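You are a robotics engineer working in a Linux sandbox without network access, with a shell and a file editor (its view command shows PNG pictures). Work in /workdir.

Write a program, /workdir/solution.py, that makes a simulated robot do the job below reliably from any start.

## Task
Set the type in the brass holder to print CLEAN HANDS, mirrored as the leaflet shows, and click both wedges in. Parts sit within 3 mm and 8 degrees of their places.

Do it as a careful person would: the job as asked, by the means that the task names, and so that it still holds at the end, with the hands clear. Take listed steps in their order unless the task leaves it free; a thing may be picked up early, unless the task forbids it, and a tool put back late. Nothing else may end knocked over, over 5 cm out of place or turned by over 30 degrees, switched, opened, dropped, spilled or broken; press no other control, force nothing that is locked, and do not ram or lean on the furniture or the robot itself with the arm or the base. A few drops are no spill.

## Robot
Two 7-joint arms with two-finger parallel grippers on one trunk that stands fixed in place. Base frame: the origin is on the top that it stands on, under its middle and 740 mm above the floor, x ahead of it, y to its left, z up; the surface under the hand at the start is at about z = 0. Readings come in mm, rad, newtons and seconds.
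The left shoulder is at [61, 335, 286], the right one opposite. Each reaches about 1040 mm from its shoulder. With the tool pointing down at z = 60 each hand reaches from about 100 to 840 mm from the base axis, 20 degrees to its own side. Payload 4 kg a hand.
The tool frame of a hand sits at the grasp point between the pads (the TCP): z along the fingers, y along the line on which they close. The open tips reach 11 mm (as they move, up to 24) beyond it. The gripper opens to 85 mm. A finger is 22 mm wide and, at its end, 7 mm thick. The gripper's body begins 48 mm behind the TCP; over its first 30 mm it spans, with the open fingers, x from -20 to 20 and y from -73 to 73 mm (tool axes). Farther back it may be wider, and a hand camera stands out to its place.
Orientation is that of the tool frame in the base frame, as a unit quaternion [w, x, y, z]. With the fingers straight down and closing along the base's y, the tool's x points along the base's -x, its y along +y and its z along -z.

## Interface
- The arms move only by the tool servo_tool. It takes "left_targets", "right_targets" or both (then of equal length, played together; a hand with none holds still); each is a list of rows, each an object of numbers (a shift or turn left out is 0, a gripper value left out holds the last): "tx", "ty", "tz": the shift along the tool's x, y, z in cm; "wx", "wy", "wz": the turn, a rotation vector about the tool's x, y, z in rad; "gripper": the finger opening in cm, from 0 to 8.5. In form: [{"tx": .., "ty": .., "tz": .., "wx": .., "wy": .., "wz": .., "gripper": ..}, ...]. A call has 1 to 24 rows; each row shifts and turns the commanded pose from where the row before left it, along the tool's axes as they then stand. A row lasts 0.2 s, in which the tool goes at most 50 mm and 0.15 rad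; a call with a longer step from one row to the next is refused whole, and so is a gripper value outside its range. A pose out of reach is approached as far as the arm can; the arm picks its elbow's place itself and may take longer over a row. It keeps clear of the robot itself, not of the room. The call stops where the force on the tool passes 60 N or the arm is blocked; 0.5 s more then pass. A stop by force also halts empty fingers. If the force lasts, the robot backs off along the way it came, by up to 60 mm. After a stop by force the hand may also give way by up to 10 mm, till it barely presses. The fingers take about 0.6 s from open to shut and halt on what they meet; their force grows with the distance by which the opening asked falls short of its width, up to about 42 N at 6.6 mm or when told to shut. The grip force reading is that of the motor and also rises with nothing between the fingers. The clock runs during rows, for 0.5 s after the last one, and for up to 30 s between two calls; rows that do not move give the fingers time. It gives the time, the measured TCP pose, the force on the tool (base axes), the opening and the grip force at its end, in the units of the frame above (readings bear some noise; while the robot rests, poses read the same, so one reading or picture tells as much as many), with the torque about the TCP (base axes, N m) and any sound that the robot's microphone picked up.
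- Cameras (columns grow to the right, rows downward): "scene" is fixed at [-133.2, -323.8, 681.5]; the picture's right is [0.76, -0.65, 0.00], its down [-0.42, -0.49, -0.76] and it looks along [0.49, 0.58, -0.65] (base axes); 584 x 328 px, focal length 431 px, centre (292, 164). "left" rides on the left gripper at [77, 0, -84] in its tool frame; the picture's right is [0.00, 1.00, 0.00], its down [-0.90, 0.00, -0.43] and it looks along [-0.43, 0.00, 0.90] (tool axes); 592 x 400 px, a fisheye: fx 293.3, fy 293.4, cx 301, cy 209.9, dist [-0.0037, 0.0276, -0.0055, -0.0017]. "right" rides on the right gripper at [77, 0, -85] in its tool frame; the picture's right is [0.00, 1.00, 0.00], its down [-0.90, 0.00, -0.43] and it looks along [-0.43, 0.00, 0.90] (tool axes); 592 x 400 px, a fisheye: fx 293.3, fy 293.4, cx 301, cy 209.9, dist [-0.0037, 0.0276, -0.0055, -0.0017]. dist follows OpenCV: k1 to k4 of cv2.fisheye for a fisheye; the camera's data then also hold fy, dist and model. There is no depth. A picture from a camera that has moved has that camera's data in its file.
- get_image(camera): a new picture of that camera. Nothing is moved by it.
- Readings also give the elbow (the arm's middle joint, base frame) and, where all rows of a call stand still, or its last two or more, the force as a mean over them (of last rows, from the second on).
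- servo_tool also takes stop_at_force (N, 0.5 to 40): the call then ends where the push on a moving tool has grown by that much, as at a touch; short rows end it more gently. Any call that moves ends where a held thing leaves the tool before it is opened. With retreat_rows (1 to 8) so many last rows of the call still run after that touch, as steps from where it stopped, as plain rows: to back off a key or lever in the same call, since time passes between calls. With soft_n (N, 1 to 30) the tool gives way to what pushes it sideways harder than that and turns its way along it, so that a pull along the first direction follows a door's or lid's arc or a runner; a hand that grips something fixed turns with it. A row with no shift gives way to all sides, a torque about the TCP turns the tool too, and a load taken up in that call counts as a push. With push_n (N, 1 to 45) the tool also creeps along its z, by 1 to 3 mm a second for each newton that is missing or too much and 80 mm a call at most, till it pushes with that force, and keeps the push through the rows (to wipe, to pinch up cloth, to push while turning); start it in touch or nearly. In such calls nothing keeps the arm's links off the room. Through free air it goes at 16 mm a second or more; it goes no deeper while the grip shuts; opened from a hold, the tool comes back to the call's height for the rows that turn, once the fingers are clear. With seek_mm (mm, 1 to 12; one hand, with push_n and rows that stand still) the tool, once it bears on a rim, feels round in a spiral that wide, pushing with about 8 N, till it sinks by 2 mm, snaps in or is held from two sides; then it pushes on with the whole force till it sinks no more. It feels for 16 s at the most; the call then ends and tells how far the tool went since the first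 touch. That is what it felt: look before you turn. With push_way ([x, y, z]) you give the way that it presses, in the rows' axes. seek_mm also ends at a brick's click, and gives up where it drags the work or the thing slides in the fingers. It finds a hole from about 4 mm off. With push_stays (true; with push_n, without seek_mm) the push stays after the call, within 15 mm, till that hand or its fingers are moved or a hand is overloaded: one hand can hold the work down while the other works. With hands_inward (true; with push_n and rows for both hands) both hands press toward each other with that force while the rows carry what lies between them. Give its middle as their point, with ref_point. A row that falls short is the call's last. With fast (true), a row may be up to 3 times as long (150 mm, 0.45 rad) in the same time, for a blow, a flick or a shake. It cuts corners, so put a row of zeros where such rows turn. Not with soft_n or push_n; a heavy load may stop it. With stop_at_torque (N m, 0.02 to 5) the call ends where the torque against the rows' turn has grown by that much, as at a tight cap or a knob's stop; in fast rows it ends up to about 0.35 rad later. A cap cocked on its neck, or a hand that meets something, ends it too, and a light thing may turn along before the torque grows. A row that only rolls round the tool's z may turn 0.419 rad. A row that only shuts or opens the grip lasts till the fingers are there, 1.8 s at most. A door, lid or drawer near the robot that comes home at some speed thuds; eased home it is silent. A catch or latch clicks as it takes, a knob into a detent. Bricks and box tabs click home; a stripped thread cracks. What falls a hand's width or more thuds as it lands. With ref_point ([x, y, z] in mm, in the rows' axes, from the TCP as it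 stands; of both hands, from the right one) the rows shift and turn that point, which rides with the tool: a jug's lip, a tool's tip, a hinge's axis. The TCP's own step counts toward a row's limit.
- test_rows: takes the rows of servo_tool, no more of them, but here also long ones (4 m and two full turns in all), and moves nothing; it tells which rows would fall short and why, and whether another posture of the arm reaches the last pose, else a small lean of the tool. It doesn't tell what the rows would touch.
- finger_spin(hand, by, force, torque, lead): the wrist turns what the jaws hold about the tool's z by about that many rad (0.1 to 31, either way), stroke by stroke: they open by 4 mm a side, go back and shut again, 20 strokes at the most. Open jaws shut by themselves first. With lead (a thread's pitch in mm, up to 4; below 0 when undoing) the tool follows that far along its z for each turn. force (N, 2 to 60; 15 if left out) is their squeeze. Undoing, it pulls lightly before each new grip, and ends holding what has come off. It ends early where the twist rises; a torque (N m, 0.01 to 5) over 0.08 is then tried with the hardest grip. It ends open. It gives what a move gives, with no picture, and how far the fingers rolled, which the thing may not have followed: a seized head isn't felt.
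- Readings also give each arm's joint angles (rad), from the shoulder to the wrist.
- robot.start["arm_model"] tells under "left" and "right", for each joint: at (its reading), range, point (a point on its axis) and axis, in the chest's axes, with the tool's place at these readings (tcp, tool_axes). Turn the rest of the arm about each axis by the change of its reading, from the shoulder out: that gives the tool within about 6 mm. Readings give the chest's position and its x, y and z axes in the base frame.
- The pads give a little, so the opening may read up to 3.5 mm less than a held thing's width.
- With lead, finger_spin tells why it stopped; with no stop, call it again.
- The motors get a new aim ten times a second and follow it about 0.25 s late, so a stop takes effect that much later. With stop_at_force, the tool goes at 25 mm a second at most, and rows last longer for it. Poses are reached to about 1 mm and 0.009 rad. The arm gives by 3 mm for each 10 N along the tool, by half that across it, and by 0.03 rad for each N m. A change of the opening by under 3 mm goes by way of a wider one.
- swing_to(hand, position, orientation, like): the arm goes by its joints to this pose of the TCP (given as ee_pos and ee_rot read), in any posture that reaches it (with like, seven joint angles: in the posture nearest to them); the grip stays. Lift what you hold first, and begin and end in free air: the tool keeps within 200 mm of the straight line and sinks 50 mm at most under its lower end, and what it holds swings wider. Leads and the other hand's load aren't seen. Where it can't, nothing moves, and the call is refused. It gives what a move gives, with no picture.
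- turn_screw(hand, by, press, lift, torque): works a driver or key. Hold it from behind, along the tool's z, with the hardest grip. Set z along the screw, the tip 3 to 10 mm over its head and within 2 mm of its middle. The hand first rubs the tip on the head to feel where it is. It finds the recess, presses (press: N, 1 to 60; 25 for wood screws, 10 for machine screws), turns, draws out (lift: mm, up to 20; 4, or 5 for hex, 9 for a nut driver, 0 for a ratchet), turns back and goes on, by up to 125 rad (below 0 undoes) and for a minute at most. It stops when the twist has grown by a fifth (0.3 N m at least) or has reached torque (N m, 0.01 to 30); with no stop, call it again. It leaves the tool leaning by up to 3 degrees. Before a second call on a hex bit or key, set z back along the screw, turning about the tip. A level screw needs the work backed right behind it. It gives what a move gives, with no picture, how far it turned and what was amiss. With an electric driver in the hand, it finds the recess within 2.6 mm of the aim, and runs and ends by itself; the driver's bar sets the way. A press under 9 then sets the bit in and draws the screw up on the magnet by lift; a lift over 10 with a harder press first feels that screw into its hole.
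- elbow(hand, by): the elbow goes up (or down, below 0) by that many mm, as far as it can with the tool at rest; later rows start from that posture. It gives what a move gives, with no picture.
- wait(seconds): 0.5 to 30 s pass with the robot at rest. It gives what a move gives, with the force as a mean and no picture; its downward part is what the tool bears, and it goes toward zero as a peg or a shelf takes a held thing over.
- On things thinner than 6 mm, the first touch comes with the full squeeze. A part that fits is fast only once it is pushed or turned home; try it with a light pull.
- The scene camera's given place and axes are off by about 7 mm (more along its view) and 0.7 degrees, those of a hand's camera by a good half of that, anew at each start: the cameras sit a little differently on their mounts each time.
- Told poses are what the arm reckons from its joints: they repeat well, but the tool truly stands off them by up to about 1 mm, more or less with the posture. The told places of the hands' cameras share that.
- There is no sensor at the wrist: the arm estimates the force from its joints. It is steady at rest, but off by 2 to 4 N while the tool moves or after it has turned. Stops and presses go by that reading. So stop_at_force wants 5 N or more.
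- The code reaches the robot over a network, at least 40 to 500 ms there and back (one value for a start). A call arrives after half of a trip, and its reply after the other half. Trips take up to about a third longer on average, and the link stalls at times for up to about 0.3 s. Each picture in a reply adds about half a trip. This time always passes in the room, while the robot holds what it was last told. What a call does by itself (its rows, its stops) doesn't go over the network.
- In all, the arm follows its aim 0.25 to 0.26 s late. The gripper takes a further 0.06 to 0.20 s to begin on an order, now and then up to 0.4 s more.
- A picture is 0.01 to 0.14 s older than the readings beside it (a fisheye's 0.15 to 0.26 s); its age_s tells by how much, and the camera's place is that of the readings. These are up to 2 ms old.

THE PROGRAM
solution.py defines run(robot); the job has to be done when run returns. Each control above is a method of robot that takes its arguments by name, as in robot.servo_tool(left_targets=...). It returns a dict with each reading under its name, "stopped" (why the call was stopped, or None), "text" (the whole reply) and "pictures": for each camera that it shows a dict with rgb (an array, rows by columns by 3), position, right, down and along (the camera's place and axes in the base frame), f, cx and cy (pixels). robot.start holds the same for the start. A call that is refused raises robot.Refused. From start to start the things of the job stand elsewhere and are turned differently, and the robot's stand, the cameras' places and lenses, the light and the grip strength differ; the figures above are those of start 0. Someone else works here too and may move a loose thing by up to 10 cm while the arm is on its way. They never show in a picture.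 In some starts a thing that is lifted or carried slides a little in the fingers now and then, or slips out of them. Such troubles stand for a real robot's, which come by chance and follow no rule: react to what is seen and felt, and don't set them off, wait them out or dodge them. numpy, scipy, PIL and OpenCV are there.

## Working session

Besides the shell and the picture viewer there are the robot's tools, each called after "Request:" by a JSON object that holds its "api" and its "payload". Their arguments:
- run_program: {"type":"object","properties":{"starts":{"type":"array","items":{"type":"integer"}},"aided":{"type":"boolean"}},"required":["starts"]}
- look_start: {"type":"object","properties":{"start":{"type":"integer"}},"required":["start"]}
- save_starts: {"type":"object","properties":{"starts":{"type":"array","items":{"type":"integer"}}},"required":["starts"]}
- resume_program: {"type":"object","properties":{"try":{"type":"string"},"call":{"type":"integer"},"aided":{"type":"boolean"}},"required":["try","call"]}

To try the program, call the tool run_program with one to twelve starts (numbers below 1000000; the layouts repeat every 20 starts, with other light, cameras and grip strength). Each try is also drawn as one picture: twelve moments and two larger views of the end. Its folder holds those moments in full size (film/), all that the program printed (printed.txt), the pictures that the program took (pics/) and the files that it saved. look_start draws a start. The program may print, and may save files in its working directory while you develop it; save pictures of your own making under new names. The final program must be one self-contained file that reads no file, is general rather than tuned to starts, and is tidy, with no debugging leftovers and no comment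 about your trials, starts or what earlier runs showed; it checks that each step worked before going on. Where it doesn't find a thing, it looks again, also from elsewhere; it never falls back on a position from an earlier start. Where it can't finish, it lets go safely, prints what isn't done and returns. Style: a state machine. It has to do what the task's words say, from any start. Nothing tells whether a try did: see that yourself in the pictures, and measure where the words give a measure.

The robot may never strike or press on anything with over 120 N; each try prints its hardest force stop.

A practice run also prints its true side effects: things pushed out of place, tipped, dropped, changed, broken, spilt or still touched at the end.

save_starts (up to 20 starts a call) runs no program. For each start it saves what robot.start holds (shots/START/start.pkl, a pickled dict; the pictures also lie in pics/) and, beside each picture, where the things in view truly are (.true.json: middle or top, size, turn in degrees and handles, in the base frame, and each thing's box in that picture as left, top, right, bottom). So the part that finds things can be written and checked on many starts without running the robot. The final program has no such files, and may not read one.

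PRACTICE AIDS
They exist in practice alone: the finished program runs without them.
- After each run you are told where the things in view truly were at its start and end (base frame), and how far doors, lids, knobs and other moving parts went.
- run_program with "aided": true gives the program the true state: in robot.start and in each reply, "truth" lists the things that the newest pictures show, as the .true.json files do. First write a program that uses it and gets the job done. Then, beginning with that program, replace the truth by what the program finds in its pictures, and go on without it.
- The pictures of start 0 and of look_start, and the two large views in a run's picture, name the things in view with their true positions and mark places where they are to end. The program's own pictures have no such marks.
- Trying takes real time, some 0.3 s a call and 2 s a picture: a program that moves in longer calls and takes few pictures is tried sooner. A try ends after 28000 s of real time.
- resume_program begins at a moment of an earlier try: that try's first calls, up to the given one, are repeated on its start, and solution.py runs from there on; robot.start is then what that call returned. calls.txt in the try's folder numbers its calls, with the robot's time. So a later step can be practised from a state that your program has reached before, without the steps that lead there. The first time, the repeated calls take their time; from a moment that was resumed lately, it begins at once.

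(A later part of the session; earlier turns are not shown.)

```bash
cd /workdir; cat src/c_vision.py src/d_scene.py
```

```text
# ---------------------------------------------------------------- pictures

def blur(image, sigma):
    return cv2.GaussianBlur(image, (0, 0), sigma)


def sample(image, pixels):
    rows = np.ascontiguousarray(pixels, np.float32).reshape(-1, 2)
    count = len(rows)
    rows = np.resize(rows, (-(-count // 1024), 1024, 2))
    values = cv2.remap(image, rows, None, cv2.INTER_LINEAR)
    return values.reshape((-1,) + image.shape[2:])[:count].reshape(pixels.shape[:-1] + image.shape[2:])


class View:
    """A hand camera's picture, with its place and the channels that the fits work on."""

    def __init__(self, picture, tool, opening, load, correction):
        self.tool, self.opening, self.load = tool, opening, load
        self.told = moved_to(np.eye(4), picture["position"])
        axes = np.array([picture["right"], picture["down"], picture["along"]]).T
        self.told[:3, :3] = Rotation.from_matrix(axes).as_matrix()
        self.focal = np.array([picture["f"], picture["fy"]])
        self.centre = np.array([picture["cx"], picture["cy"]])
        self.lens = picture["dist"]
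        rgb = np.asarray(picture["rgb"], np.float32)
        self.red = np.log(blur(rgb[..., 0], 0.6) + 20)
        self.bright = blur(rgb[..., 1], 1.0) > 24
        self.correct(correction)
        self._split_colours(rgb)
        light = blur(rgb.mean(2), 12)[..., None] + 15
        channels = rgb @ np.float32([[0.2, 1, 0], [0.2, -1, -1], [0.2, 0, 1]]) / light
        self.slopes = {}
        for sigma in (0.9, 2.0):
            smooth = blur(channels, sigma) * (sigma + 0.6)
            self.slopes[sigma] = np.dstack([np.gradient(smooth, axis=axis) for axis in (1, 0)])

    def correct(self, correction):
        """Sets the camera's offset on its mount, and with it which pixels the hand leaves clear."""
        self.eye = self.told @ correction
        rows, columns = np.indices(self.red.shape)
        boxes = [grid(*zip(low, high)) for low, high in hand_boxes(self.opening)[:11]]
        if self.load is not None:
            boxes.append(carry(self.load, corners_of(HALF["block"] + 2)))
        within_lens = np.hypot(columns - self.centre[0], rows - self.centre[1]) < 315
        clear = self.blanked(within_lens, [carry(self.tool, corners) for corners in boxes])
        self.clear = cv2.erode(clear, np.ones((5, 5)), borderValue=0).astype(np.float32)
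        self.lit = self.clear * self.bright

    def _split_colours(self, rgb):
        """Two hues that are zero on the mat, whatever the light and the camera's cast."""
        logs = np.log(blur(rgb, 1.0) + 6)
        blue = logs[..., 2] - logs[..., 1]
        pink = logs[..., 0] - logs[..., 1] + blue / 2
        lit = self.lit > 0
        on_mat = lit & (pink < np.percentile(pink[lit], 6) + 0.1)
        self.pink = pink - np.median(pink[on_mat])
        self.blue = blue - np.median(blue[on_mat])
        self.mat = ((self.pink < 0.15) & (np.abs(self.blue - 0.08) < 0.22)).astype(np.float32)
        self.brass = (np.abs(self.pink - 0.26) < 0.1) & (self.blue < -0.1) | (logs[..., :2].min(-1) > np.log(240))
        self.colours = {"pink": np.clip((self.pink - 0.47) / 0.15, 0, 1),
                        "blue": np.clip((self.blue - 0.3) / 0.15, 0, 1)}

    def project(self, points):
        local = ((points - place_of(self.eye)) @ self.eye[:3, :3]).astype(np.float32)
        off_axis = np.hypot(local[..., 0], local[..., 1]) + 1e-6
        angle = np.arctan2(off_axis, local[..., 2])
        return local[..., :2] * (self._bend(angle) * angle / off_axis)[..., None] * self.focal + self.centre

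    def _bend(self, angle):
        square = np.minimum(angle, 1.4) ** 2
        k = self.lens
        return 1 + square * (k[0] + square * (k[1] + square * (k[2] + square * k[3])))

    def point_at(self, pixel, height):
        """Where the ray through a pixel meets a level plane."""
        flat = (np.asarray(pixel) - self.centre) / self.focal
        angle = radius = norm(flat) + 1e-9
        for _ in range(8):
            angle = radius / self._bend(angle)
        ray = self.eye[:3, :3] @ np.append(flat * np.sin(angle) / radius, np.cos(angle))
        return place_of(self.eye) + ray * (height - self.eye[2, 3]) / min(ray[2], -1e-3)

    def sees(self, points):
        return sample(self.clear, self.project(points)) > 0.9

    def blanked(self, mask, boxes):
        """The mask without the pixels that the boxes, given by their corners, cover."""
        mask = mask.astype(np.uint8)
        for corners in boxes:
            cv2.fillConvexPoly(mask, cv2.convexHull(self.project(corners).round().astype(np.int32)), 0)
        return mask

    def patches(self, colour, known):
        """Patches in a part's colour that lie outside the known boxes: (middle pixel, area in pixels)."""
        mask = (self.pink > 0.54 if colour == "pink" else self.blue > 0.42 if colour == "blue"
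                else (self.pink > 0.35) & (self.blue < blur(self.blue, 15) - 0.07))
        mask = cv2.morphologyEx(self.blanked(mask * self.lit, known), cv2.MORPH_OPEN, np.ones((2, 2)))
        if colour == "pink":
            mask = cv2.morphologyEx(mask, cv2.MORPH_CLOSE, np.ones((5, 5)))
        _, _, stats, middles = cv2.connectedComponentsWithStats(mask)
        return zip(middles[1:], stats[1:, cv2.CC_STAT_AREA])

    def edge_match(self, outline, poses, sigma=0.9, masked=True):
        """For each pose, from 0 to 1: how well the edges that face the camera show in the picture."""
        edges, count, _ = outline.points.shape
        pixels = self.project(carry(poses, outline.points.reshape(-1, 3))).reshape(-1, edges, count, 2)
        eye = carry(inverse(poses), place_of(self.eye)[None])
        toward = eye - outline.points[:, count // 2]
        facing = np.einsum("pek,efk->pef", toward, outline.faces).max(-1) / norm(toward, axis=-1)
        run = pixels[:, :, -1] - pixels[:, :, 0]
        length = norm(run, axis=-1) + 1e-6
        slopes = sample(self.slopes[sigma], pixels)
        shown = sample(self.clear, pixels) if masked else np.ones(pixels.shape[:-1])
        slopes = (slopes * shown[..., None]).sum(2) / (shown.sum(2)[..., None] + 0.5)
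        step = norm(slopes[..., :3] * run[..., 1:] - slopes[..., 3:] * run[..., :1], axis=-1) / length
        weight = np.clip(facing / 0.12, 0, 1) * length * shown.mean(2)
        return (weight * step / (step + 0.08)).sum(1) / (weight.sum(1) + 10)

    def colour_match(self, outline, poses):
        """For each pose: the share of the spots facing the camera that bear their colour."""
        toward = carry(inverse(poses), place_of(self.eye)[None]) - outline.spots
        weight = np.clip((toward * outline.spot_normals).sum(-1) / norm(toward, axis=-1), 0, 0.4)
        found = sample(self.colours[outline.colour], self.project(carry(poses, outline.spots)))
        return (weight * found).sum(1) / (weight.sum(1) + 0.3)

    def glyph_match(self, poses):
        """For each pose and glyph: its correlation with the picture of the block's face."""
        face = sample(self.red, self.project(carry(poses, FACE_POINTS)))
        face -= face.mean(1, keepdims=True)
        pixel_size = norm(place_of(poses[0]) - place_of(self.eye)) / self.focal[0]
        patterns = PATTERNS[min(PATTERNS, key=lambda softness: abs(softness - 1.4 * pixel_size))]
        return face @ patterns.T / (norm(face, axis=1, keepdims=True) + 0.1)


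# ---------------------------------------------------------------- fitting poses to pictures

def climb(score, spread, rounds=12, count=100):
    """The parameters, starting from zero, at which score is best: a cross-entropy search."""
    random = np.random.default_rng(0)
    spread = np.asarray(spread, float)
    middle, shape = np.zeros(len(spread)), np.eye(len(spread))
    for _ in range(rounds):
        trials = random.multivariate_normal(middle, shape, count)
        trials[0] = middle
        best = trials[np.argsort(-score(trials * spread))[:count // 7]]
        shape = 0.25 * shape + 0.75 * (best - middle).T @ (best - middle) / len(best)
        middle = best.mean(0)
    return middle * spread


def nudge(steps):
    return shift(*steps.T[:3]) @ turn(*steps.T[3:])


def refine(score, pose, spread, axes=np.eye(4), stiffness=0.0, **effort):
    """Improves a pose by shifts and turns along the given axes; spread sizes each of the six."""
    pivot = moved_to(axes, place_of(pose))
    rest = inverse(pivot) @ pose
    give = np.maximum(spread, 1e-9)
    steps = climb(lambda s: score(pivot @ nudge(s) @ rest) - stiffness * ((s / give) ** 2).sum(1), spread, **effort)
    pose = pivot @ nudge(steps) @ rest
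    return pose, float(score(pose[None])[0])


def fit_holder(views, guess, reach, rise=0, contents=()):
    """The holder within reach of a guess (and within rise of its height): (pose, match)."""
    boxes = [(part.pose, HALF[part.kind]) for part in contents]
    outlines = [OUTLINES["holder"].unhidden(place_of(inverse(guess) @ view.eye), boxes) for view in views]

    def score(poses, sigma=0.9):
        return np.mean([view.edge_match(outline, poses, sigma) for view, outline in zip(views, outlines)], 0)

    level = moved_to(guess, np.append(guess[:2, 3], HOLDER_TOP))
    layers = [level @ poses_round((0, 0, z), reach, 2.5, [yaw]) for z, yaw in grid(span(rise, 5), span(reach / 3, 2))]
    pose = np.concatenate(layers)[np.concatenate([score(layer, 2.0) for layer in layers]).argmax()]
    pose, _ = refine(lambda poses: score(poses, 2.0), pose, [1, 1, 0.5 + rise / 6, 0, 0, 1], rounds=6, count=56)
    lengthwise = pose @ shift(span(8, 0.5))
    return refine(score, lengthwise[score(lengthwise).argmax()], [0.5, 0.5, 0.6, 0, 0, 0.4], rounds=8, count=70)


def border_match(views, holder):
    """From 0 to 1: how well an end and a long side of the holder lie where the mat begins to show."""
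    shares = np.zeros((2, 2))
    for axis, side in np.ndindex(2, 2):
        out = (2 * side - 1) * np.eye(3)[axis]
        line = (out + np.linspace(-0.9, 0.9, 15)[:, None] * np.eye(3)[1 - axis]) * HOLDER_HALF
        agree = []
        for view in views:
            faced = (place_of(inverse(holder) @ view.eye) - line[0]) @ out > 0
            points = carry(holder, np.array([line - 3 * out, line + 4 * out - (0, 0, 2 * HOLDER_HALF[2] * faced)]))
            within, beyond = sample(view.mat, view.project(points)) > 0.5
            agree += list((beyond & ~within)[view.sees(points).all(0)])
        shares[axis, side] = sum(agree) / max(len(agree), 4)
    return shares.max(1).min()


def calibrate(views, guess):
    """From views round the holder: the camera's offset on its mount, the holder's pose, and the match."""
    seen = [fit_holder([view], guess, 16, 15)[0] for view in views]
    rows = np.vstack([np.hstack([-view.told[:3, :3], np.eye(3)[:, :2]]) for view in views])
    told = np.hstack([place_of(pose) - (0, 0, HOLDER_TOP) for pose in seen])
    rough = least_squares(lambda x: rows @ x - told, np.r_[0, 0, 0, guess[:2, 3]], loss="soft_l1").x
    holder = moved_to(seen[0], np.append(rough[3:], HOLDER_TOP))
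    spread = np.array([3, 3, 6, 0.4, 0.4, 0.4, 3, 3, 1.5])
    total = np.r_[rough[:3], np.zeros(6)]

    def holder_at(steps):
        return shift(*steps.T[6:8]) @ holder @ turn(z=steps.T[8])

    def score(steps, sigma):
        steps = total + steps
        undo = inverse(nudge(steps[:, :6]))
        match = [view.edge_match(OUTLINES["holder"], view.eye @ undo @ inverse(view.told) @ holder_at(steps), sigma)
                 for view in views]
        return np.mean(match, 0) - 2e-4 * ((steps / spread)[:, :6] ** 2).sum(1)

    for sigma, scale in ((2.0, 0.5), (0.9, 0.25)):
        total = total + climb(lambda steps: score(steps, sigma), spread * scale, rounds=20, count=180)
    return nudge(total[:6]), holder_at(total), float(score(np.zeros((1, 9)), 0.9)[0])


def likeness(views, kind, poses, sigma=0.9, masked=True):
    outline = OUTLINES[kind]
    return np.mean([view.edge_match(outline, poses, sigma, masked) + 0.3 * view.colour_match(outline, poses)
                    for view in views], 0)


def part_score(views, kind, name, masked=True):
    """The score for poses of a part; a block's glyph counts where its name is known."""
    def score(poses):
        glyph = name in GLYPHS and np.mean([view.glyph_match(poses)[:, GLYPHS.index(name)] for view in views], 0)
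        return likeness(views, kind, poses, masked=masked) + 0.5 * glyph

    return score


def poses_round(place, reach, step, yaws):
    """Level poses on a grid about a place."""
    x, y, yaw = grid(span(reach, step), span(reach, step), yaws).T
    return shift(place[0] + x, place[1] + y, place[2]) @ turn(z=yaw)


def best_views(views, place, count=3):
    """The nearest views that show the place free of the fingers."""
    margin = place + np.array([(0, 0, 0), (9, 0, 0), (-9, 0, 0), (0, 9, 0), (0, -9, 0)])
    showing = sorted((norm(place_of(view.eye) - place), i) for i, view in enumerate(views) if view.sees(margin).all())
    return [views[i] for distance, i in showing[:count] if distance < 1.35 * showing[0][0]]


def top_view(views, test, height, allowed=lambda points: True):
    """The level rectangle round the largest allowed area that passes a colour test: (pose, half sizes)."""
    xs, ys = np.arange(0, 750, 3.0), np.arange(-650, 750, 3.0)
    points = grid(xs, ys, [height])
    passed, shown = np.zeros(len(points)), np.zeros(len(points))
    for view in views:
        pixels = view.project(points)
        weight = sample(view.lit, pixels) * (100 / norm(points - place_of(view.eye), axis=1)) ** 4
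        passed += weight * sample(test(view).astype(np.float32), pixels)
        shown += weight
    mask = ndimage.binary_opening((allowed(points) & (passed > 0.5 * shown + 1e-4)).reshape(len(xs), len(ys)))
    labels, count = ndimage.label(ndimage.binary_closing(mask, iterations=2))
    if not count:
        return None, np.zeros(2)
    largest = labels.ravel() == 1 + np.bincount(labels.ravel())[1:].argmax()
    (x, y), (length, width), yaw = cv2.minAreaRect(points[largest, :2].astype(np.float32))
    if length < width:
        length, width, yaw = width, length, yaw + 90
    return shift(x, y, height) @ turn(z=yaw), np.array([length, width]) / 2


# ---------------------------------------------------------------- what is where

# Standing, on two of its sides, upside down, and on the other two sides.
RESTS = (np.eye(4), turn(x=90), turn(y=90), turn(x=180), turn(x=-90), turn(y=-90))
LEANS = (turn(x=50), turn(y=50), turn(x=90) @ turn(z=45), turn(x=90) @ turn(z=-45))     # on an edge
LEVEL = np.array([1, 1, 0, 0, 0, 3.0])                      # spreads of a search that keeps a part level
LEAST_PATCH = {"pink": 8, "blue": 60, "wood": 120}           # in square mm
LEAFLET_LEAN = 0.5      # the leaflet leans back from just behind the mat by so much for each mm of height
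MAST = (np.zeros(2), 90.0, 120.0)                           # the robot's middle post: axis, radius, height


@dataclass(eq=False)
class Part:
    kind: str
    pose: np.ndarray
    name: str = None        # the glyph or "wedge"; None for a block whose face is not read yet
    match: float = 0.0
    closely_seen: bool = False

    @property
    def place(self):
        return place_of(self.pose)

    @property
    def standing(self):
        return self.pose[2, 2] > 0.985


def resting_height(kind, rest):
    return np.abs(rest[2, :3]) @ HALF[kind]


def read_block(view, poses):
    """The standing block, among and near these poses, whose face reads best."""
    scores = view.glyph_match(poses)
    found = []
    for column in np.argsort(-scores.max(0))[:3]:
        score = part_score([view], "block", GLYPHS[column])
        pose, _ = refine(score, poses[scores[:, column].argmax()], 0.7 * LEVEL, rounds=7, count=56)
        found.append(Part("block", pose, GLYPHS[column], float(view.glyph_match(pose[None])[0, column])))
    return max(found, key=lambda part: part.match)


def measure_held(view, part):
    """The held part's pose in the tool frame, where it may have slid, and how well it shows."""
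    score = part_score([view], part.kind, part.name, masked=False)
    x, z, pitch = grid(span(6, 1.5), span(6, 1.5) + 3, span(30, 5)).T
    slid = view.tool @ shift(x, 0, z) @ moved_to(np.eye(4), place_of(view.load)) @ turn(y=pitch) @ moved_to(view.load, 0)
    slid = slid[(score(slid) - 4e-4 * (x ** 2 + z ** 2) - 4e-5 * pitch ** 2).argmax()]
    (pose, match), (other, other_match) = (
        refine(score, start, [1.2, 0.5, 1.0, 0.5, 3, 1], view.tool, stiffness=4e-3)
        for start in (view.tool @ view.load, slid))
    if other_match > match + 0.04:
        pose, match = other, other_match
    return inverse(view.tool) @ pose, match


class Scene:
    def __init__(self):
        self.mat, self.mat_half = None, None
        self.holder = None
        self.loose = []
        self.seated = []    # parts in the holder; their poses are in its frame
        self.hints = []     # (match, place) where a picture may show a part

    def find_mat(self, views):
        self.mat, self.mat_half = top_view(views, lambda view: (view.pink < 0.17) & (view.blue < 0.3), MAT_TOP)
        return self.mat_half[1] > 100

    def find_holder(self, views):
        """Finds the holder roughly by its brass: on the mat, as the leaflet shows holders too."""
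        pose, half = top_view(views, lambda view: view.brass, HOLDER_TOP, lambda points: self.on_mat(points) > -15)
        found = np.abs(half - HOLDER_HALF[:2]).max() < 20
        if found:
            self.holder = pose
        return found

    def orient_holder(self, views):
        """Turns the holder's frame so that its x runs toward the dots."""
        def dots(pose):
            around = [carry(pose, grid(DOT_X + span(2, 1), y + span(2, 1), [0])) for y in SLOT_Y]
            return sum(sample(view.blue, view.project(points)).mean() for view in views for points in around)

        self.holder = max((self.holder, self.holder @ turn(z=180)), key=dots)

    def track_holder(self, views, reach=6):
        """Measures the holder afresh near its last place; False if it isn't there."""
        pose, match = fit_holder(views, self.holder, reach, contents=self.seated)
        if norm(place_of(pose - self.holder)) > 3:
            pose, match = fit_holder(views, pose, reach, contents=self.seated)
        found = match > 0.48 and border_match(views, pose) > 0.4
        if found:
            self.holder = pose
        return found

    def on_mat(self, place):
        """How far a place lies inside the mat's edge."""
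        return -box_distance(carry(inverse(self.mat), np.atleast_2d(place))[:, :2], self.mat_half)

    def off_holder(self, place):
        return box_distance(carry(inverse(self.holder), np.atleast_2d(place))[:, :2], HOLDER_HALF[:2])

    @property
    def leaflet_foot(self):
        return self.mat[0, 3] + self.mat_half[1] + 8

    def floors(self, place):
        """The heights at which something near this place may rest."""
        inside, apart = self.on_mat(place)[0], self.off_holder(place)[0]
        on_type = any(norm((self.holder @ part.pose)[:2, 3] - place[:2]) < 25 for part in self.seated)
        return [height for height, possible in (
            (MAT_TOP, inside > -14 and apart > -10), (0.0, inside < 14 and apart > -10),
            (SLOT_FLOOR, apart < 0), (HOLDER_TOP, apart < 10), (SLOT_FLOOR + 24, on_type)) if possible]

    def within_bench(self, place):
        return (self.on_mat(place)[0] > -130 and 60 < place[0] < self.leaflet_foot + 5
                and norm(place[:2] - MAST[0]) > MAST[1] - 15)

    def boxes(self):
        """Every known part as (part, pose, half sizes)."""
        return ([(part, part.pose, HALF[part.kind]) for part in self.loose]
                + [(part, self.holder @ part.pose, HALF[part.kind]) for part in self.seated])

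    def known(self, colour):
        """The corners of all the boxes that account for a colour."""
        boxes = [(pose, half + 2.5) for _, pose, half in self.boxes()]
        if colour == "blue":
            boxes += [(self.holder @ shift(DOT_X, y), np.array([6.0, 6.0, 1.0])) for y in SLOT_Y]
        if colour == "wood":
            boxes.append((self.holder @ shift(z=-HOLDER_HALF[2]), HOLDER_HALF + 5))
        return [carry(pose, corners_of(half)) for pose, half in boxes]

    def seeds(self, views, colour, farthest):
        """Patches that no known part accounts for, the largest first: (view, pixel, place)."""
        found = []
        for view in views:
            for pixel, area in view.patches(colour, self.known(colour)):
                place = view.point_at(pixel, 22.0)
                distance = norm(place - place_of(view.eye))
                size = area * (distance / view.focal[0]) ** 2
                if LEAST_PATCH[colour] < size < 1200 and distance < farthest and self.within_bench(place):
                    found.append((area, view, pixel, place))
        return [seed[1:] for seed in sorted(found, key=lambda seed: -seed[0])]

    def scan(self, views, farthest=400.0):
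        """Adds the parts that the views show and that are not known yet."""
        for colour in LEAST_PATCH:
            tried = []
            seeds = self.seeds(views, colour, farthest)
            while seeds:
                view, pixel, place = seeds.pop(0)
                near = [other for other, other_place in tried if norm(place - other_place) < 6]
                if view in near or len(near) > 1:
                    continue
                tried.append((view, place))
                part = self.identify(views, view, colour, pixel)
                if part is None or any(norm(part.place - place_of(pose)) < 11 for _, pose, _ in self.boxes()):
                    continue
                if part.match > (0.52 if colour == "wood" else 0.45):
                    self.loose.append(part)
                    seeds = self.seeds(views, colour, farthest)
                elif part.match > 0.33:
                    self.hints.append((part.match, part.place))

    def forget_missing(self, views, farthest):
        """Strikes out the loose parts that the views should show and do not."""
        for part in list(self.loose):
            near = best_views(views, part.place)
            if near and norm(part.place - place_of(near[0].eye)) < farthest:
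                poses = shift(*grid(span(3, 1), span(3, 1), [0]).T) @ part.pose
                if max(likeness([view], part.kind, poses).max() for view in near) < 0.45:
                    self.loose.remove(part)

    def remeasure(self, part, view):
        """Measures a standing part afresh in a close view; False if it doesn't stand there."""
        poses = poses_round(part.place, 4.5, 1.5, heading(part.pose[:3, 0]) + np.arange(0, 360, 7.5))
        if part.kind == "block":
            found = read_block(view, poses)
        else:
            pose = poses[likeness([view], "wedge", poses, 2.0).argmax()]
            pose, match = refine(part_score([view], "wedge", None), pose, 0.7 * LEVEL)
            found = Part("wedge", pose, "wedge", match)
        if found.match < (0.8 if part.kind == "block" else 0.68) or likeness([view], part.kind, found.pose[None])[0] < 0.5:
            return False
        part.pose, part.name, part.match, part.closely_seen = found.pose, found.name, found.match, True
        return True

    def identify(self, views, view, colour, pixel):
        """The part that best explains a coloured patch, or None."""
        kind = "wedge" if colour == "blue" else "block"
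        place = view.point_at(pixel, 22.0)
        views = best_views(views, place)
        if not views:
            return None
        floors = self.floors(place)
        upright, fit = None, 0.0
        if colour == "pink":
            readings = []
            for floor in floors:
                faces = poses_round(view.point_at(pixel, floor + 12 + PAD_TOP), 4.5, 1.5, np.arange(0, 360, 10))
                part = read_block(view, raised(faces, -PAD_TOP))
                part.pose, _ = refine(part_score(views, kind, part.name), part.pose, 0.5 * LEVEL, rounds=6, count=56)
                readings.append((part, likeness(views, kind, part.pose[None])[0]))
            upright, fit = max(readings, key=lambda reading: reading[0].match + reading[1])
            if upright.match > 0.85 and fit > 0.68 and len(views) > 1:
                return upright

        def fitted(rest, floor):
            height = resting_height(kind, rest)
            anchor = np.array([0, 0, PAD_TOP - 1 if colour == "pink" else 0.0])
            anchor_height = floor + height + rest[2, :3] @ anchor
            middle = view.point_at(pixel, anchor_height + (height / 2 if abs(rest[2, 2]) < 0.5 else 0))
            poses = poses_round(np.append(middle[:2], anchor_height), 6, 2, np.arange(0, 360, 12)) @ rest @ shift(*-anchor)
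            pose = poses[likeness(views, kind, poses, 2.0).argmax()]
            return refine(part_score(views, kind, None), pose, 1.2 * LEVEL, rounds=8, count=70)

        fits = [fitted(rest, floor) for rest in RESTS[kind == "block":4] for floor in floors]
        pose, match = max(fits, key=lambda entry: entry[1])
        if upright and upright.match > 0.75 and fit > match - 0.05:
            return upright
        if len(views) > 1 and (len(floors) > 1 or match < 0.6):
            fits += [fitted(rest, floor) for rest in LEANS for floor in floors]
            leaning = [refine(part_score(views, kind, None), start, [2, 2, 2.5, 14, 14, 8], rounds=16, count=140)
                       for start, _ in sorted(fits, key=lambda entry: -entry[1])[:5]]
            other, other_match = max(leaning, key=lambda entry: entry[1])
            if other_match > max(match + 0.06, 0.6):
                pose, match = other, other_match
        return Part(kind, pose, "wedge" if kind == "wedge" else None, match)
```

```bash
cd /workdir; cat src/e_arm.py src/f_plan.py
```

```text
# ---------------------------------------------------------------- the arms

DOWN = turn(y=180)                      # fingers down, closing along y
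UPPER_ARM, FOREARM, WRIST_TO_TCP = 421.0, 314.0, 310.0
WRIST_RANGE = (256.0, 715.0)            # the wrist's distance from the shoulder
OPEN, WIDE = 31.0, 85.0


class Setback(Exception):
    """A step did not work out; the state machine looks again and goes on from there."""


def tool_pose(place, yaw, tilt=(0.0, 0.0)):
    return shift(*place) @ turn(*tilt) @ turn(z=yaw) @ DOWN


def yaw_and_tilt(tool):
    axis = np.cross((0, 0, -1), tool[:3, 2])[:2]
    tilt = axis / max(norm(axis), 1e-9) * np.degrees(np.arccos(np.clip(-tool[2, 2], -1, 1)))
    return heading((turn(*-tilt) @ tool @ DOWN)[:3, 0]), tilt


def rows_between(start, poses, stride):
    """Servo rows that lead through the poses, none longer than stride."""
    rows = []
    for pose in poses:
        way, spin = place_of(pose) - place_of(start), rotation_vector(inverse(start) @ pose)
        count = int(max(1, np.ceil(norm(way) / stride), np.ceil(norm(spin) / (8.3 * max(1, stride / 50)))))
        for i in range(count):
            step = (start @ turn(*spin * i / count))[:3, :3].T @ way / count
            values = np.r_[step / 10, np.radians(spin / count)].tolist()
            rows.append(dict(zip(("tx", "ty", "tz", "wx", "wy", "wz"), values)))
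        start = pose
    return rows


class Arm:
    def __init__(self, robot, side):
        self.robot, self.side = robot, side
        self.sign = 1 if side == "left" else -1
        points = np.array(robot.start["arm_model"][side]["point"])
        self.shoulder = robot.start["chest position"] + np.append(points[0, :2], points[1, 2])
        self.home = tool_pose((380, self.sign * 400, 260), -90)
        self.correction = np.eye(4)     # the camera's true place on its mount
        self.load = None                # the held part's pose in the tool frame
        self.clicks = 0                 # catches heard to take, less those heard to let go
        self.refusals = 0               # poses in a row that the arm could not get to
        self.read(robot.start)
        self.aim = self.tool            # the pose that the next rows start from, as best known

    def read(self, reply):
        w, x, y, z = reply[self.side + "_ee_rot"]
        self.tool = shift(*reply[self.side + "_ee_pos"])
        self.tool[:3, :3] = Rotation.from_quat((x, y, z, w)).as_matrix()
        self.opening = reply[self.side + "_width"]
        self.elbow = np.array(reply[self.side + "_elbow"])
        self.bend = np.degrees(reply[self.side + "_joint angles"][5])
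        heard = " ".join(re.findall("heard:(.*)", reply["text"]))
        self.clicks += heard.count("snap") + heard.count("click") - heard.count("pop")
        return "the part slipped out" if self.lost_load else reply["stopped"]

    @property
    def lost_load(self):
        return self.load is not None and self.opening < 6

    def servo(self, rows, **options):
        return self.read(self.robot.servo_tool(**{self.side + "_targets": rows}, **options))

    def follow(self, poses, opening=None, stride=48.0, rest=0, **options):
        """Moves through the poses; gives the reason if the arm was stopped on the way."""
        rows = rows_between(self.aim, poses, stride) + [{"tz": 0.0}] * rest
        if opening is not None and abs(opening - self.opening) > 2:
            rows[0] = dict(rows[0], gripper=opening / 10)
        for first in range(0, len(rows), 24):
            stopped = self.servo(rows[first:first + 24], **options)
            if stopped:
                self.aim = self.tool
                return stopped
        goal, short = poses[-1], len(poses) < 3 and norm(place_of(poses[-1]) - place_of(self.aim)) < 45
        missed = place_of(self.tool) - place_of(goal)
        # The arm's sag stays much the same over a short move, while its scatter is new each time.
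        halfway = goal @ turn(*rotation_vector(inverse(goal) @ self.tool) / 2)
        self.aim = shift(*missed / 2) @ halfway if short and norm(missed) < 3 else self.tool
        return "the arm fell short" if norm(missed) > 7 else None

    def move(self, *poses, **options):
        stopped = self.follow(poses, **options)
        if stopped:
            raise Setback(stopped)

    def grip(self, opening):
        self.servo([{"gripper": opening / 10}])

    def elbow_strays(self, goal):
        """Whether the elbow, if it keeps its outward lean, would stand far out to the side at that pose."""
        now, then = (np.radians(heading(self.wrist(tool))) for tool in (self.tool, goal))
        lean = self.sign * (self.elbow - self.shoulder)[:2] @ (-np.sin(now), np.cos(now))
        return lean > 60 and lean * np.cos(then) + self.sign * UPPER_ARM / 2 * np.sin(then) > 130

    def raise_elbow(self):
        self.read(self.robot.elbow(hand=self.side, by=200))
        self.aim = self.tool

    def can_follow(self, poses):
        reply = self.robot.test_rows(**{self.side + "_targets": rows_between(self.aim, poses, 4000.0)})
        self.refusals = self.refusals + 1 if "would fall short" in reply["text"] else 0
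        return not self.refusals

    def unfold(self):
        """Swings to the home pose, elbow up, which is the posture that all plans assume."""
        rise = self.home[2, 3] - self.aim[2, 3]
        if rise > 40:
            self.follow([raised(self.aim, rise)])
        x, y, z, w = Rotation.from_matrix(self.home[:3, :3]).as_quat()
        self.read(self.robot.swing_to(hand=self.side, position=place_of(self.home).tolist(), orientation=[w, x, y, z],
                                      like=[0, 0.3, 0, 1.9, 0, 0.9, -1.57 * self.sign]))
        self.aim, self.refusals = self.tool, 0

    def look(self):
        picture = self.robot.get_image(camera=self.side)["pictures"][self.side]
        return View(picture, self.tool, self.opening, self.load, self.correction)

    def wrist(self, tool):
        return place_of(tool) - WRIST_TO_TCP * tool[:3, 2] - self.shoulder

    def posture(self, tool):
        """The wrist's bend, and its roll from -360 to 0, with the elbow up."""
        wrist = self.wrist(tool)
        distance = norm(wrist)
        along = np.clip((distance ** 2 + UPPER_ARM ** 2 - FOREARM ** 2) / (2 * distance), 0, UPPER_ARM)
        up = np.cross(np.cross(wrist, (0, 0, 1)), wrist)
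        forearm = wrist - wrist * along / distance - up / norm(up) * np.sqrt(UPPER_ARM ** 2 - along ** 2)
        forearm = tool[:3, :3].T @ forearm / norm(forearm)
        return np.degrees(np.arccos(forearm[2])), heading(-forearm) % 360 - 360

    def reaches(self, tool):
        """Whether the pose is well within the joints' ranges, and clear of the other hand at its home."""
        wrist = self.wrist(tool)
        if not (WRIST_RANGE[0] < norm(wrist) < WRIST_RANGE[1] and norm(wrist[:2]) > 130 and abs(heading(wrist)) < 115):
            return False
        bend, roll = self.posture(tool)
        return 15 < bend < 110 and -340 < roll < -20 and self.sign * (tool[1, 3] + self.home[1, 3]) > 160

    def sweep(self, start, goal):
        """Poses from start to goal on a straight line, turning the way that the wrist's roll allows."""
        (yaw, tilt), (last_yaw, last_tilt) = yaw_and_tilt(start), yaw_and_tilt(goal)
        bearing = heading(self.wrist(start))
        swing = heading(self.wrist(goal)) - bearing
        roll = self.posture(goal)[1] - self.posture(start)[1]
        roll += wrap(last_yaw - yaw - swing - roll)
        way = place_of(goal) - place_of(start)
        count = int(max(norm(way) / 44, (abs(roll + swing) + norm(last_tilt - tilt)) / 7.5)) + 1
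        poses = []
        for share in np.arange(1, count) / count:
            pose = tool_pose(place_of(start) + share * way, 0, tilt + share * (last_tilt - tilt))
            wrist = self.wrist(pose)
            needed = np.sqrt(max(WRIST_RANGE[0] ** 2 - wrist[2] ** 2, 130.0 ** 2))
            pose[:2, 3] += wrist[:2] * max(0, needed / norm(wrist[:2]) - 1)
            poses.append(pose @ turn(z=-(yaw + heading(wrist) - bearing + share * roll)))
        return poses + [goal]


# ---------------------------------------------------------------- keeping clear, and choosing grips

CRUISE = 47.0           # nothing on the bench is as high as this
BERTH = 45.0            # how wide of a spare block a part is carried
GRIP_DEPTH = {"block": 11.0, "wedge": 7.5}


@functools.cache
def hand_points(opening):
    clouds = []
    for low, high in hand_boxes(opening):
        counts = np.ceil((high - low) / (5 if high[2] > -10 else 15)).astype(int) + 1
        points = grid(*map(np.linspace, low, high, counts))
        clouds.append(points[((points == low) | (points == high)).any(1)])
    return np.vstack(clouds)


HAND_CORNERS = np.vstack([grid(*zip(low, high)) for low, high in hand_boxes(OPEN - 13)])


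def lowest_point(tool):
    return carry(tool, HAND_CORNERS)[:, 2].min()


def hover(tool, load=None, spare=0.0):
    """The pose straight over this one in which the hand and its load clear all on the bench."""
    lowest = lowest_point(tool)
    if load is not None:
        lowest = min(lowest, carry(tool @ load, corners_of(HALF["block"]))[:, 2].min())
    return raised(tool, max(0.0, CRUISE + spare - lowest))


def holds_for(kind, pose, rest):
    """Ways (grip, opening) to hold a part now at this pose so that it can be set down in that rest, best first."""
    holds = []
    for axis, sign, pitch in itertools.product(np.argsort(np.abs(pose[2, :3]))[:2], (1, -1), span(50, 10)):
        across = sign * pose[:3, axis]
        ahead = np.cross(across, (0, 0, -1)) / norm(across[:2])
        frame = pose.copy()
        frame[:3, :3] = np.array([ahead, across, np.cross(ahead, across)]).T
        frame = inverse(pose) @ frame @ turn(y=pitch)
        last_across, last_along = (rest @ frame)[2, 1:3]
        if abs(last_across) > 0.1 or last_along > -0.62:
            continue
        width = 2 * HALF[kind][axis]
        for depth, aside, spare in itertools.product((1, -2, -4.7), (0, 5, -5), (13, 8)):
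            tool = frame @ shift(aside, 0, depth - tip_reach(width))
            if lowest_point(rest @ tool) > 2.2 - resting_height(kind, rest):
                cost = abs(pitch) / 10 - 4 * last_along + abs(aside) - depth / 2 - spare
                cost += 60 * abs(across[2]) + 15 * (axis == 2)
                holds.append((cost, inverse(tool), width + spare))
    return [hold[1:] for hold in sorted(holds, key=lambda hold: hold[0])]


def pinches_for(kind, pose):
    """Holds from straight above on whatever edges of a part stand out, best first."""
    corners = carry(moved_to(pose, 0), corners_of(HALF[kind]))
    level = heading(pose[:3, np.abs(pose[2, :3]).argmin()])
    holds = []
    for yaw, tips, aside in itertools.product(range(0, 360, 45), range(-7, 10), (0, 5, -5)):
        frame = turn(z=level + yaw) @ DOWN
        width = np.ptp(corners @ frame[:3, 1])
        tool = moved_to(frame, place_of(pose) + (0, 0, tips + tip_reach(width))) @ shift(aside)
        holds.append((tips + width / 3 + abs(aside) / 3 + yaw % 90 / 9, inverse(tool) @ pose, width + 8))
    return [hold[1:] for hold in sorted(holds, key=lambda hold: hold[0])]


@dataclass
class Plan:
    arm: Arm
    part: Part
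    grip: np.ndarray            # the part's pose in the tool frame
    goal: np.ndarray = None     # where it is set down on the mat; None if it goes into the holder
    opening: float = OPEN

    def tool_at(self, part_pose):
        return part_pose @ inverse(self.grip)

    @property
    def face_on(self):
        """Whether the pads lie flat on the part; held by its edges it may turn in them."""
        return np.abs(self.grip[1, :3]).max() > 0.99

    @property
    def width(self):
        return 2 * np.abs(self.grip[1, :3]) @ HALF[self.part.kind]

    @property
    def least_width(self):
        return self.width - 3.5 if self.face_on else 9.0


class Planner:
    def __init__(self, scene, arms):
        self.scene, self.arms = scene, arms
        self.barred = []    # (arm, tool pose) that did not work out

    def leaflet_gap(self, points):
        return (self.scene.leaflet_foot + LEAFLET_LEAN * points[:, 2] - points[:, 0]).min()

    def post_gap(self, points):
        """The distance from the robot's middle post and from the arms' pillars."""
        radius = norm(points[:, :2] - MAST[0], axis=1)
        gaps = [np.maximum(radius - MAST[1], points[:, 2] - MAST[2]), radius - 55]
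        gaps += [norm(points[:, :2] - arm.shoulder[:2], axis=1) - 55 for arm in self.arms]
        return np.min(gaps)

    def clearance(self, tool, opening, beside=None):
        """The least gap between the hand and all else but the one part."""
        points = carry(tool, hand_points(opening))
        sides = self.scene.mat_half[0] + 160 - np.abs(points[:, 1] - self.scene.mat[1, 3]).max()
        gap = min(self.leaflet_gap(points) - 3, self.post_gap(points) - 3, sides, 12.0)
        low = points[points[:, 2] < CRUISE]
        if len(low):
            floor = np.where(self.scene.on_mat(low) > -4, MAT_TOP, 0.0)
            middle = raised(self.scene.holder, -HOLDER_HALF[2])
            holder = box_distance(carry(inverse(middle), low), HOLDER_HALF + (1.2, 1.2, 0))
            gap = min(gap, 2 * (low[:, 2] - floor).min(), 6 * holder.min())
            for part, pose, half in self.scene.boxes():
                if part is not beside and norm(place_of(pose) - place_of(tool)) < 220:
                    gap = min(gap, box_distance(carry(inverse(pose), low), half).min())
        return gap

    def shuts_freely(self, plan, tool, part):
        """Whether the fingers meet nothing but that part as they shut."""
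        return self.clearance(tool, plan.least_width, part) > 0

    def tries_at(self, part):
        return sum(norm(place_of(pose)[:2] - part.place[:2]) < 20 for _, pose in self.barred)

    def reaches(self, arm, tool):
        barred = any(arm is other and norm(place_of(tool)[:2] - place_of(pose)[:2]) < 12
                     and norm(rotation_vector(inverse(pose) @ tool)) < 12 for other, pose in self.barred)
        return not barred and arm.reaches(tool) and arm.reaches(hover(tool, spare=25))

    def detour(self, start, goal, share):
        """The shift aside, at a share of the way, that keeps a carried part from passing over the spare type."""
        way = (place_of(goal) - place_of(start)) * (1, 1, 0)
        length = norm(way) + 1e-6
        aside = np.cross((0, 0, 1), way) / length
        offset = 0.0
        for part in self.scene.loose:
            passing, gap = np.array([way / length ** 2, aside]) @ (part.place - place_of(start))
            if part.name in SPARES and 15 < passing * length < length - 15 and abs(gap) < BERTH:
                offset += (gap - np.copysign(BERTH, gap)) * min(share / passing, (1 - share) / (1 - passing))
        return offset * aside

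    def route(self, arm, start, goal, load=None):
        """Poses that lead from start to a goal in free air, over and round all in the way."""
        poses = [hover(start, load)]
        straight = arm.sweep(poses[0], goal)[:-1]
        for i, pose in enumerate(straight, 1):
            if load is not None:
                wide = shift(*self.detour(start, goal, i / (len(straight) + 1))) @ pose
                pose = wide if arm.reaches(wide) else pose
            pose = hover(pose, load)
            if self.scene.mat is not None:
                pose[0, 3] -= max(0, 8 - self.leaflet_gap(carry(pose, hand_points(OPEN))))
            for _ in range(20):
                if self.post_gap(carry(pose, hand_points(OPEN))) < 6:
                    pose[0, 3] += 5
            poses.append(pose)
        return poses[int(poses[0][2, 3] - start[2, 3] < 2):] + [goal]

    def effort(self, arm, start, goal):
        return norm(place_of(goal) - place_of(start)) / 6 + abs(arm.posture(goal)[1] - arm.posture(start)[1]) / 2

    def slot_plans(self, part, pose, slot, arms):
        """The plans, as (cost, plan), that take a part standing at that pose straight into its place."""
        half = HALF[part.kind]
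        # The pads stand back from the side that will meet the neighbour in the row.
        reach = shift(12.4 - half[0], 0, half[2] - GRIP_DEPTH[part.kind] + tip_reach(18))
        flips = (0, 180) if part.name in SAME_UPSIDE_DOWN else (0,)
        for arm, flip, yaw, opening in itertools.product(arms, flips, (0, 180), (OPEN, 26.0)):
            turned = Part(part.kind, pose @ turn(z=flip), part.name)
            plan = Plan(arm, turned, inverse(reach @ turn(z=yaw) @ DOWN), opening=opening)
            pick, put = plan.tool_at(turned.pose), plan.tool_at(slot)
            if self.reaches(arm, pick) and self.reaches(arm, put) and self.post_gap(carry(put, hand_points(OPEN))) > 0:
                gap = self.clearance(pick, opening, part)
                cost = self.effort(arm, arm.aim, pick) + self.effort(arm, pick, put) - 25 * min(gap, 7) - 8 * opening
                if gap > 2.5 and self.shuts_freely(plan, pick, part):
                    yield cost, plan

    def to_slot(self, part, slot, arms):
        """The best plan that takes a part straight into its place, or None."""
        plans = self.slot_plans(part, part.pose, slot, arms) if part.standing and part.name else ()
        return min(plans, key=lambda entry: entry[0], default=(0, None))[1]

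    def to_press(self, wedge, arms):
        """The arm, and its pose in the holder's frame, that puts the shut fingertips on a seated wedge."""
        for arm, yaw in itertools.product(arms, sorted((0, 180), key=lambda yaw: -(
                self.scene.holder @ turn(z=yaw) @ DOWN)[:3, 0] @ arms[0].aim[:3, 0])):
            tips = wedge.pose @ shift(8, 0, HALF["wedge"][2] + tip_reach(0)) @ turn(z=yaw) @ DOWN
            tool = self.scene.holder @ tips
            if self.reaches(arm, tool) and self.post_gap(carry(tool, hand_points(OPEN))) > 0:
                return arm, tips
        raise Setback("a wedge is out of reach")

    def free_spots(self, part):
        """Roomy places on the mat other than the part's own, the nearest first."""
        scene = self.scene
        spots = carry(scene.mat, grid(span(scene.mat_half[0], 20), span(scene.mat_half[1], 20), [0]))
        gaps = [scene.on_mat(spots) + 10, scene.off_holder(spots), scene.leaflet_foot - spots[:, 0] - 20,
                norm(spots[:, :2] - MAST[0], axis=1) - 180]
        gaps += [norm(spots[:, :2] - other.place[:2], axis=1) - 8 for other in scene.loose if other is not part]
        room = np.min(gaps, 0)
        distance = norm(spots[:, :2] - part.place[:2], axis=1)
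        chosen = []
        for i in np.argsort(distance - 4 * np.minimum(room, 60)):
            if room[i] > 36 and distance[i] > 25 and all(norm(spots[i] - other) > 35 for other in chosen):
                chosen.append(spots[i])
        return chosen

    def takes(self, part, pose, holds, arms):
        """Plans for those of the holds in which an arm can take the part at that pose."""
        for grip, opening in holds:
            tool = pose @ inverse(grip)
            able = sorted((arm for arm in arms if arm.reaches(tool)), key=lambda arm: self.effort(arm, arm.aim, tool))
            if able and self.clearance(tool, opening, part) > 3.5:
                plans = [Plan(arm, part, grip, opening=opening) for arm in able if self.reaches(arm, tool)]
                yield from (plan for plan in plans if self.shuts_freely(plan, tool, part))

    def with_goal(self, plan, rest, spots, slot=None):
        """Completes a plan with a spot and yaw for setting the part down, from which it can go on toward the slot."""
        arm, part = plan.arm, plan.part
        start = plan.tool_at(part.pose)
        uprights = holds_for(part.kind, rest, RESTS[0])[:6] if slot is not None and abs(rest[2, 2]) < 0.5 else []

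        def leads_on(goal):
            if uprights:
                return any(self.takes(part, goal, uprights, [arm]))
            return slot is None or rest[2, 2] < 0 or any(self.slot_plans(part, goal, slot, self.arms))

        for spot in spots:
            goals = raised(poses_round(spot, 0, 1, np.arange(0, 360, 20)) @ rest, resting_height(part.kind, rest))
            goals = [goal for goal in goals if arm.reaches(plan.tool_at(goal))]
            for goal in sorted(goals, key=lambda goal: self.effort(arm, start, plan.tool_at(goal))):
                tool = plan.tool_at(goal)
                if self.reaches(arm, tool) and leads_on(goal) and self.clearance(tool, plan.opening, part) > 4:
                    return replace(plan, goal=goal)
        return None

    def to_mat(self, part, slot, arms):
        """A plan that sets the part down on a free spot, as near to upright as one move can get it."""
        spots = self.free_spots(part)
        ways = [(rest, holds_for(part.kind, part.pose, rest), slot)
                for rest in sorted(RESTS, key=lambda rest: -round(rest[2, 2]))]
        ways.insert(0 if self.tries_at(part) % 3 == 2 else len(ways),
                    (moved_to(part.pose, 0), pinches_for(part.kind, part.pose), None))
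        for rest, holds, onward in ways:
            for plan in itertools.islice(self.takes(part, part.pose, holds, arms), 6):
                plan = self.with_goal(plan, rest, spots, onward)
                if plan:
                    return plan
        return None

    def viewpoints(self, arm, place, height, count):
        """Up to count poses, from well apart, in which the arm's camera sees the place."""
        usable = []
        for yaw in np.arange(0, 360, 30):
            for back, lean in itertools.product((10, 45) if height < 70 else (55, 10), ((0, 0), (0, 15), (0, -15), (15, 0), (-15, 0))):
                tool = hover(tool_pose(np.append(place[:2], 20), yaw, lean) @ shift(-back, 0, -height))
                if self.reaches(arm, tool) and self.clearance(tool, WIDE if height > 70 else OPEN) > 6:
                    usable.append((arm.posture(tool)[1], tool))
                    break
        now = arm.posture(arm.aim)[1]
        chosen = []
        for roll, tool in sorted(usable, key=lambda entry: abs(entry[0] - now)):
            if all(abs(wrap(roll - other)) > 80 for other, _ in chosen):
                chosen.append((roll, tool))
        chosen = sorted(chosen[:count], key=lambda entry: entry[0])
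        if chosen and abs(chosen[-1][0] - now) < abs(chosen[0][0] - now):
            chosen.reverse()
        return [tool for _, tool in chosen]
```

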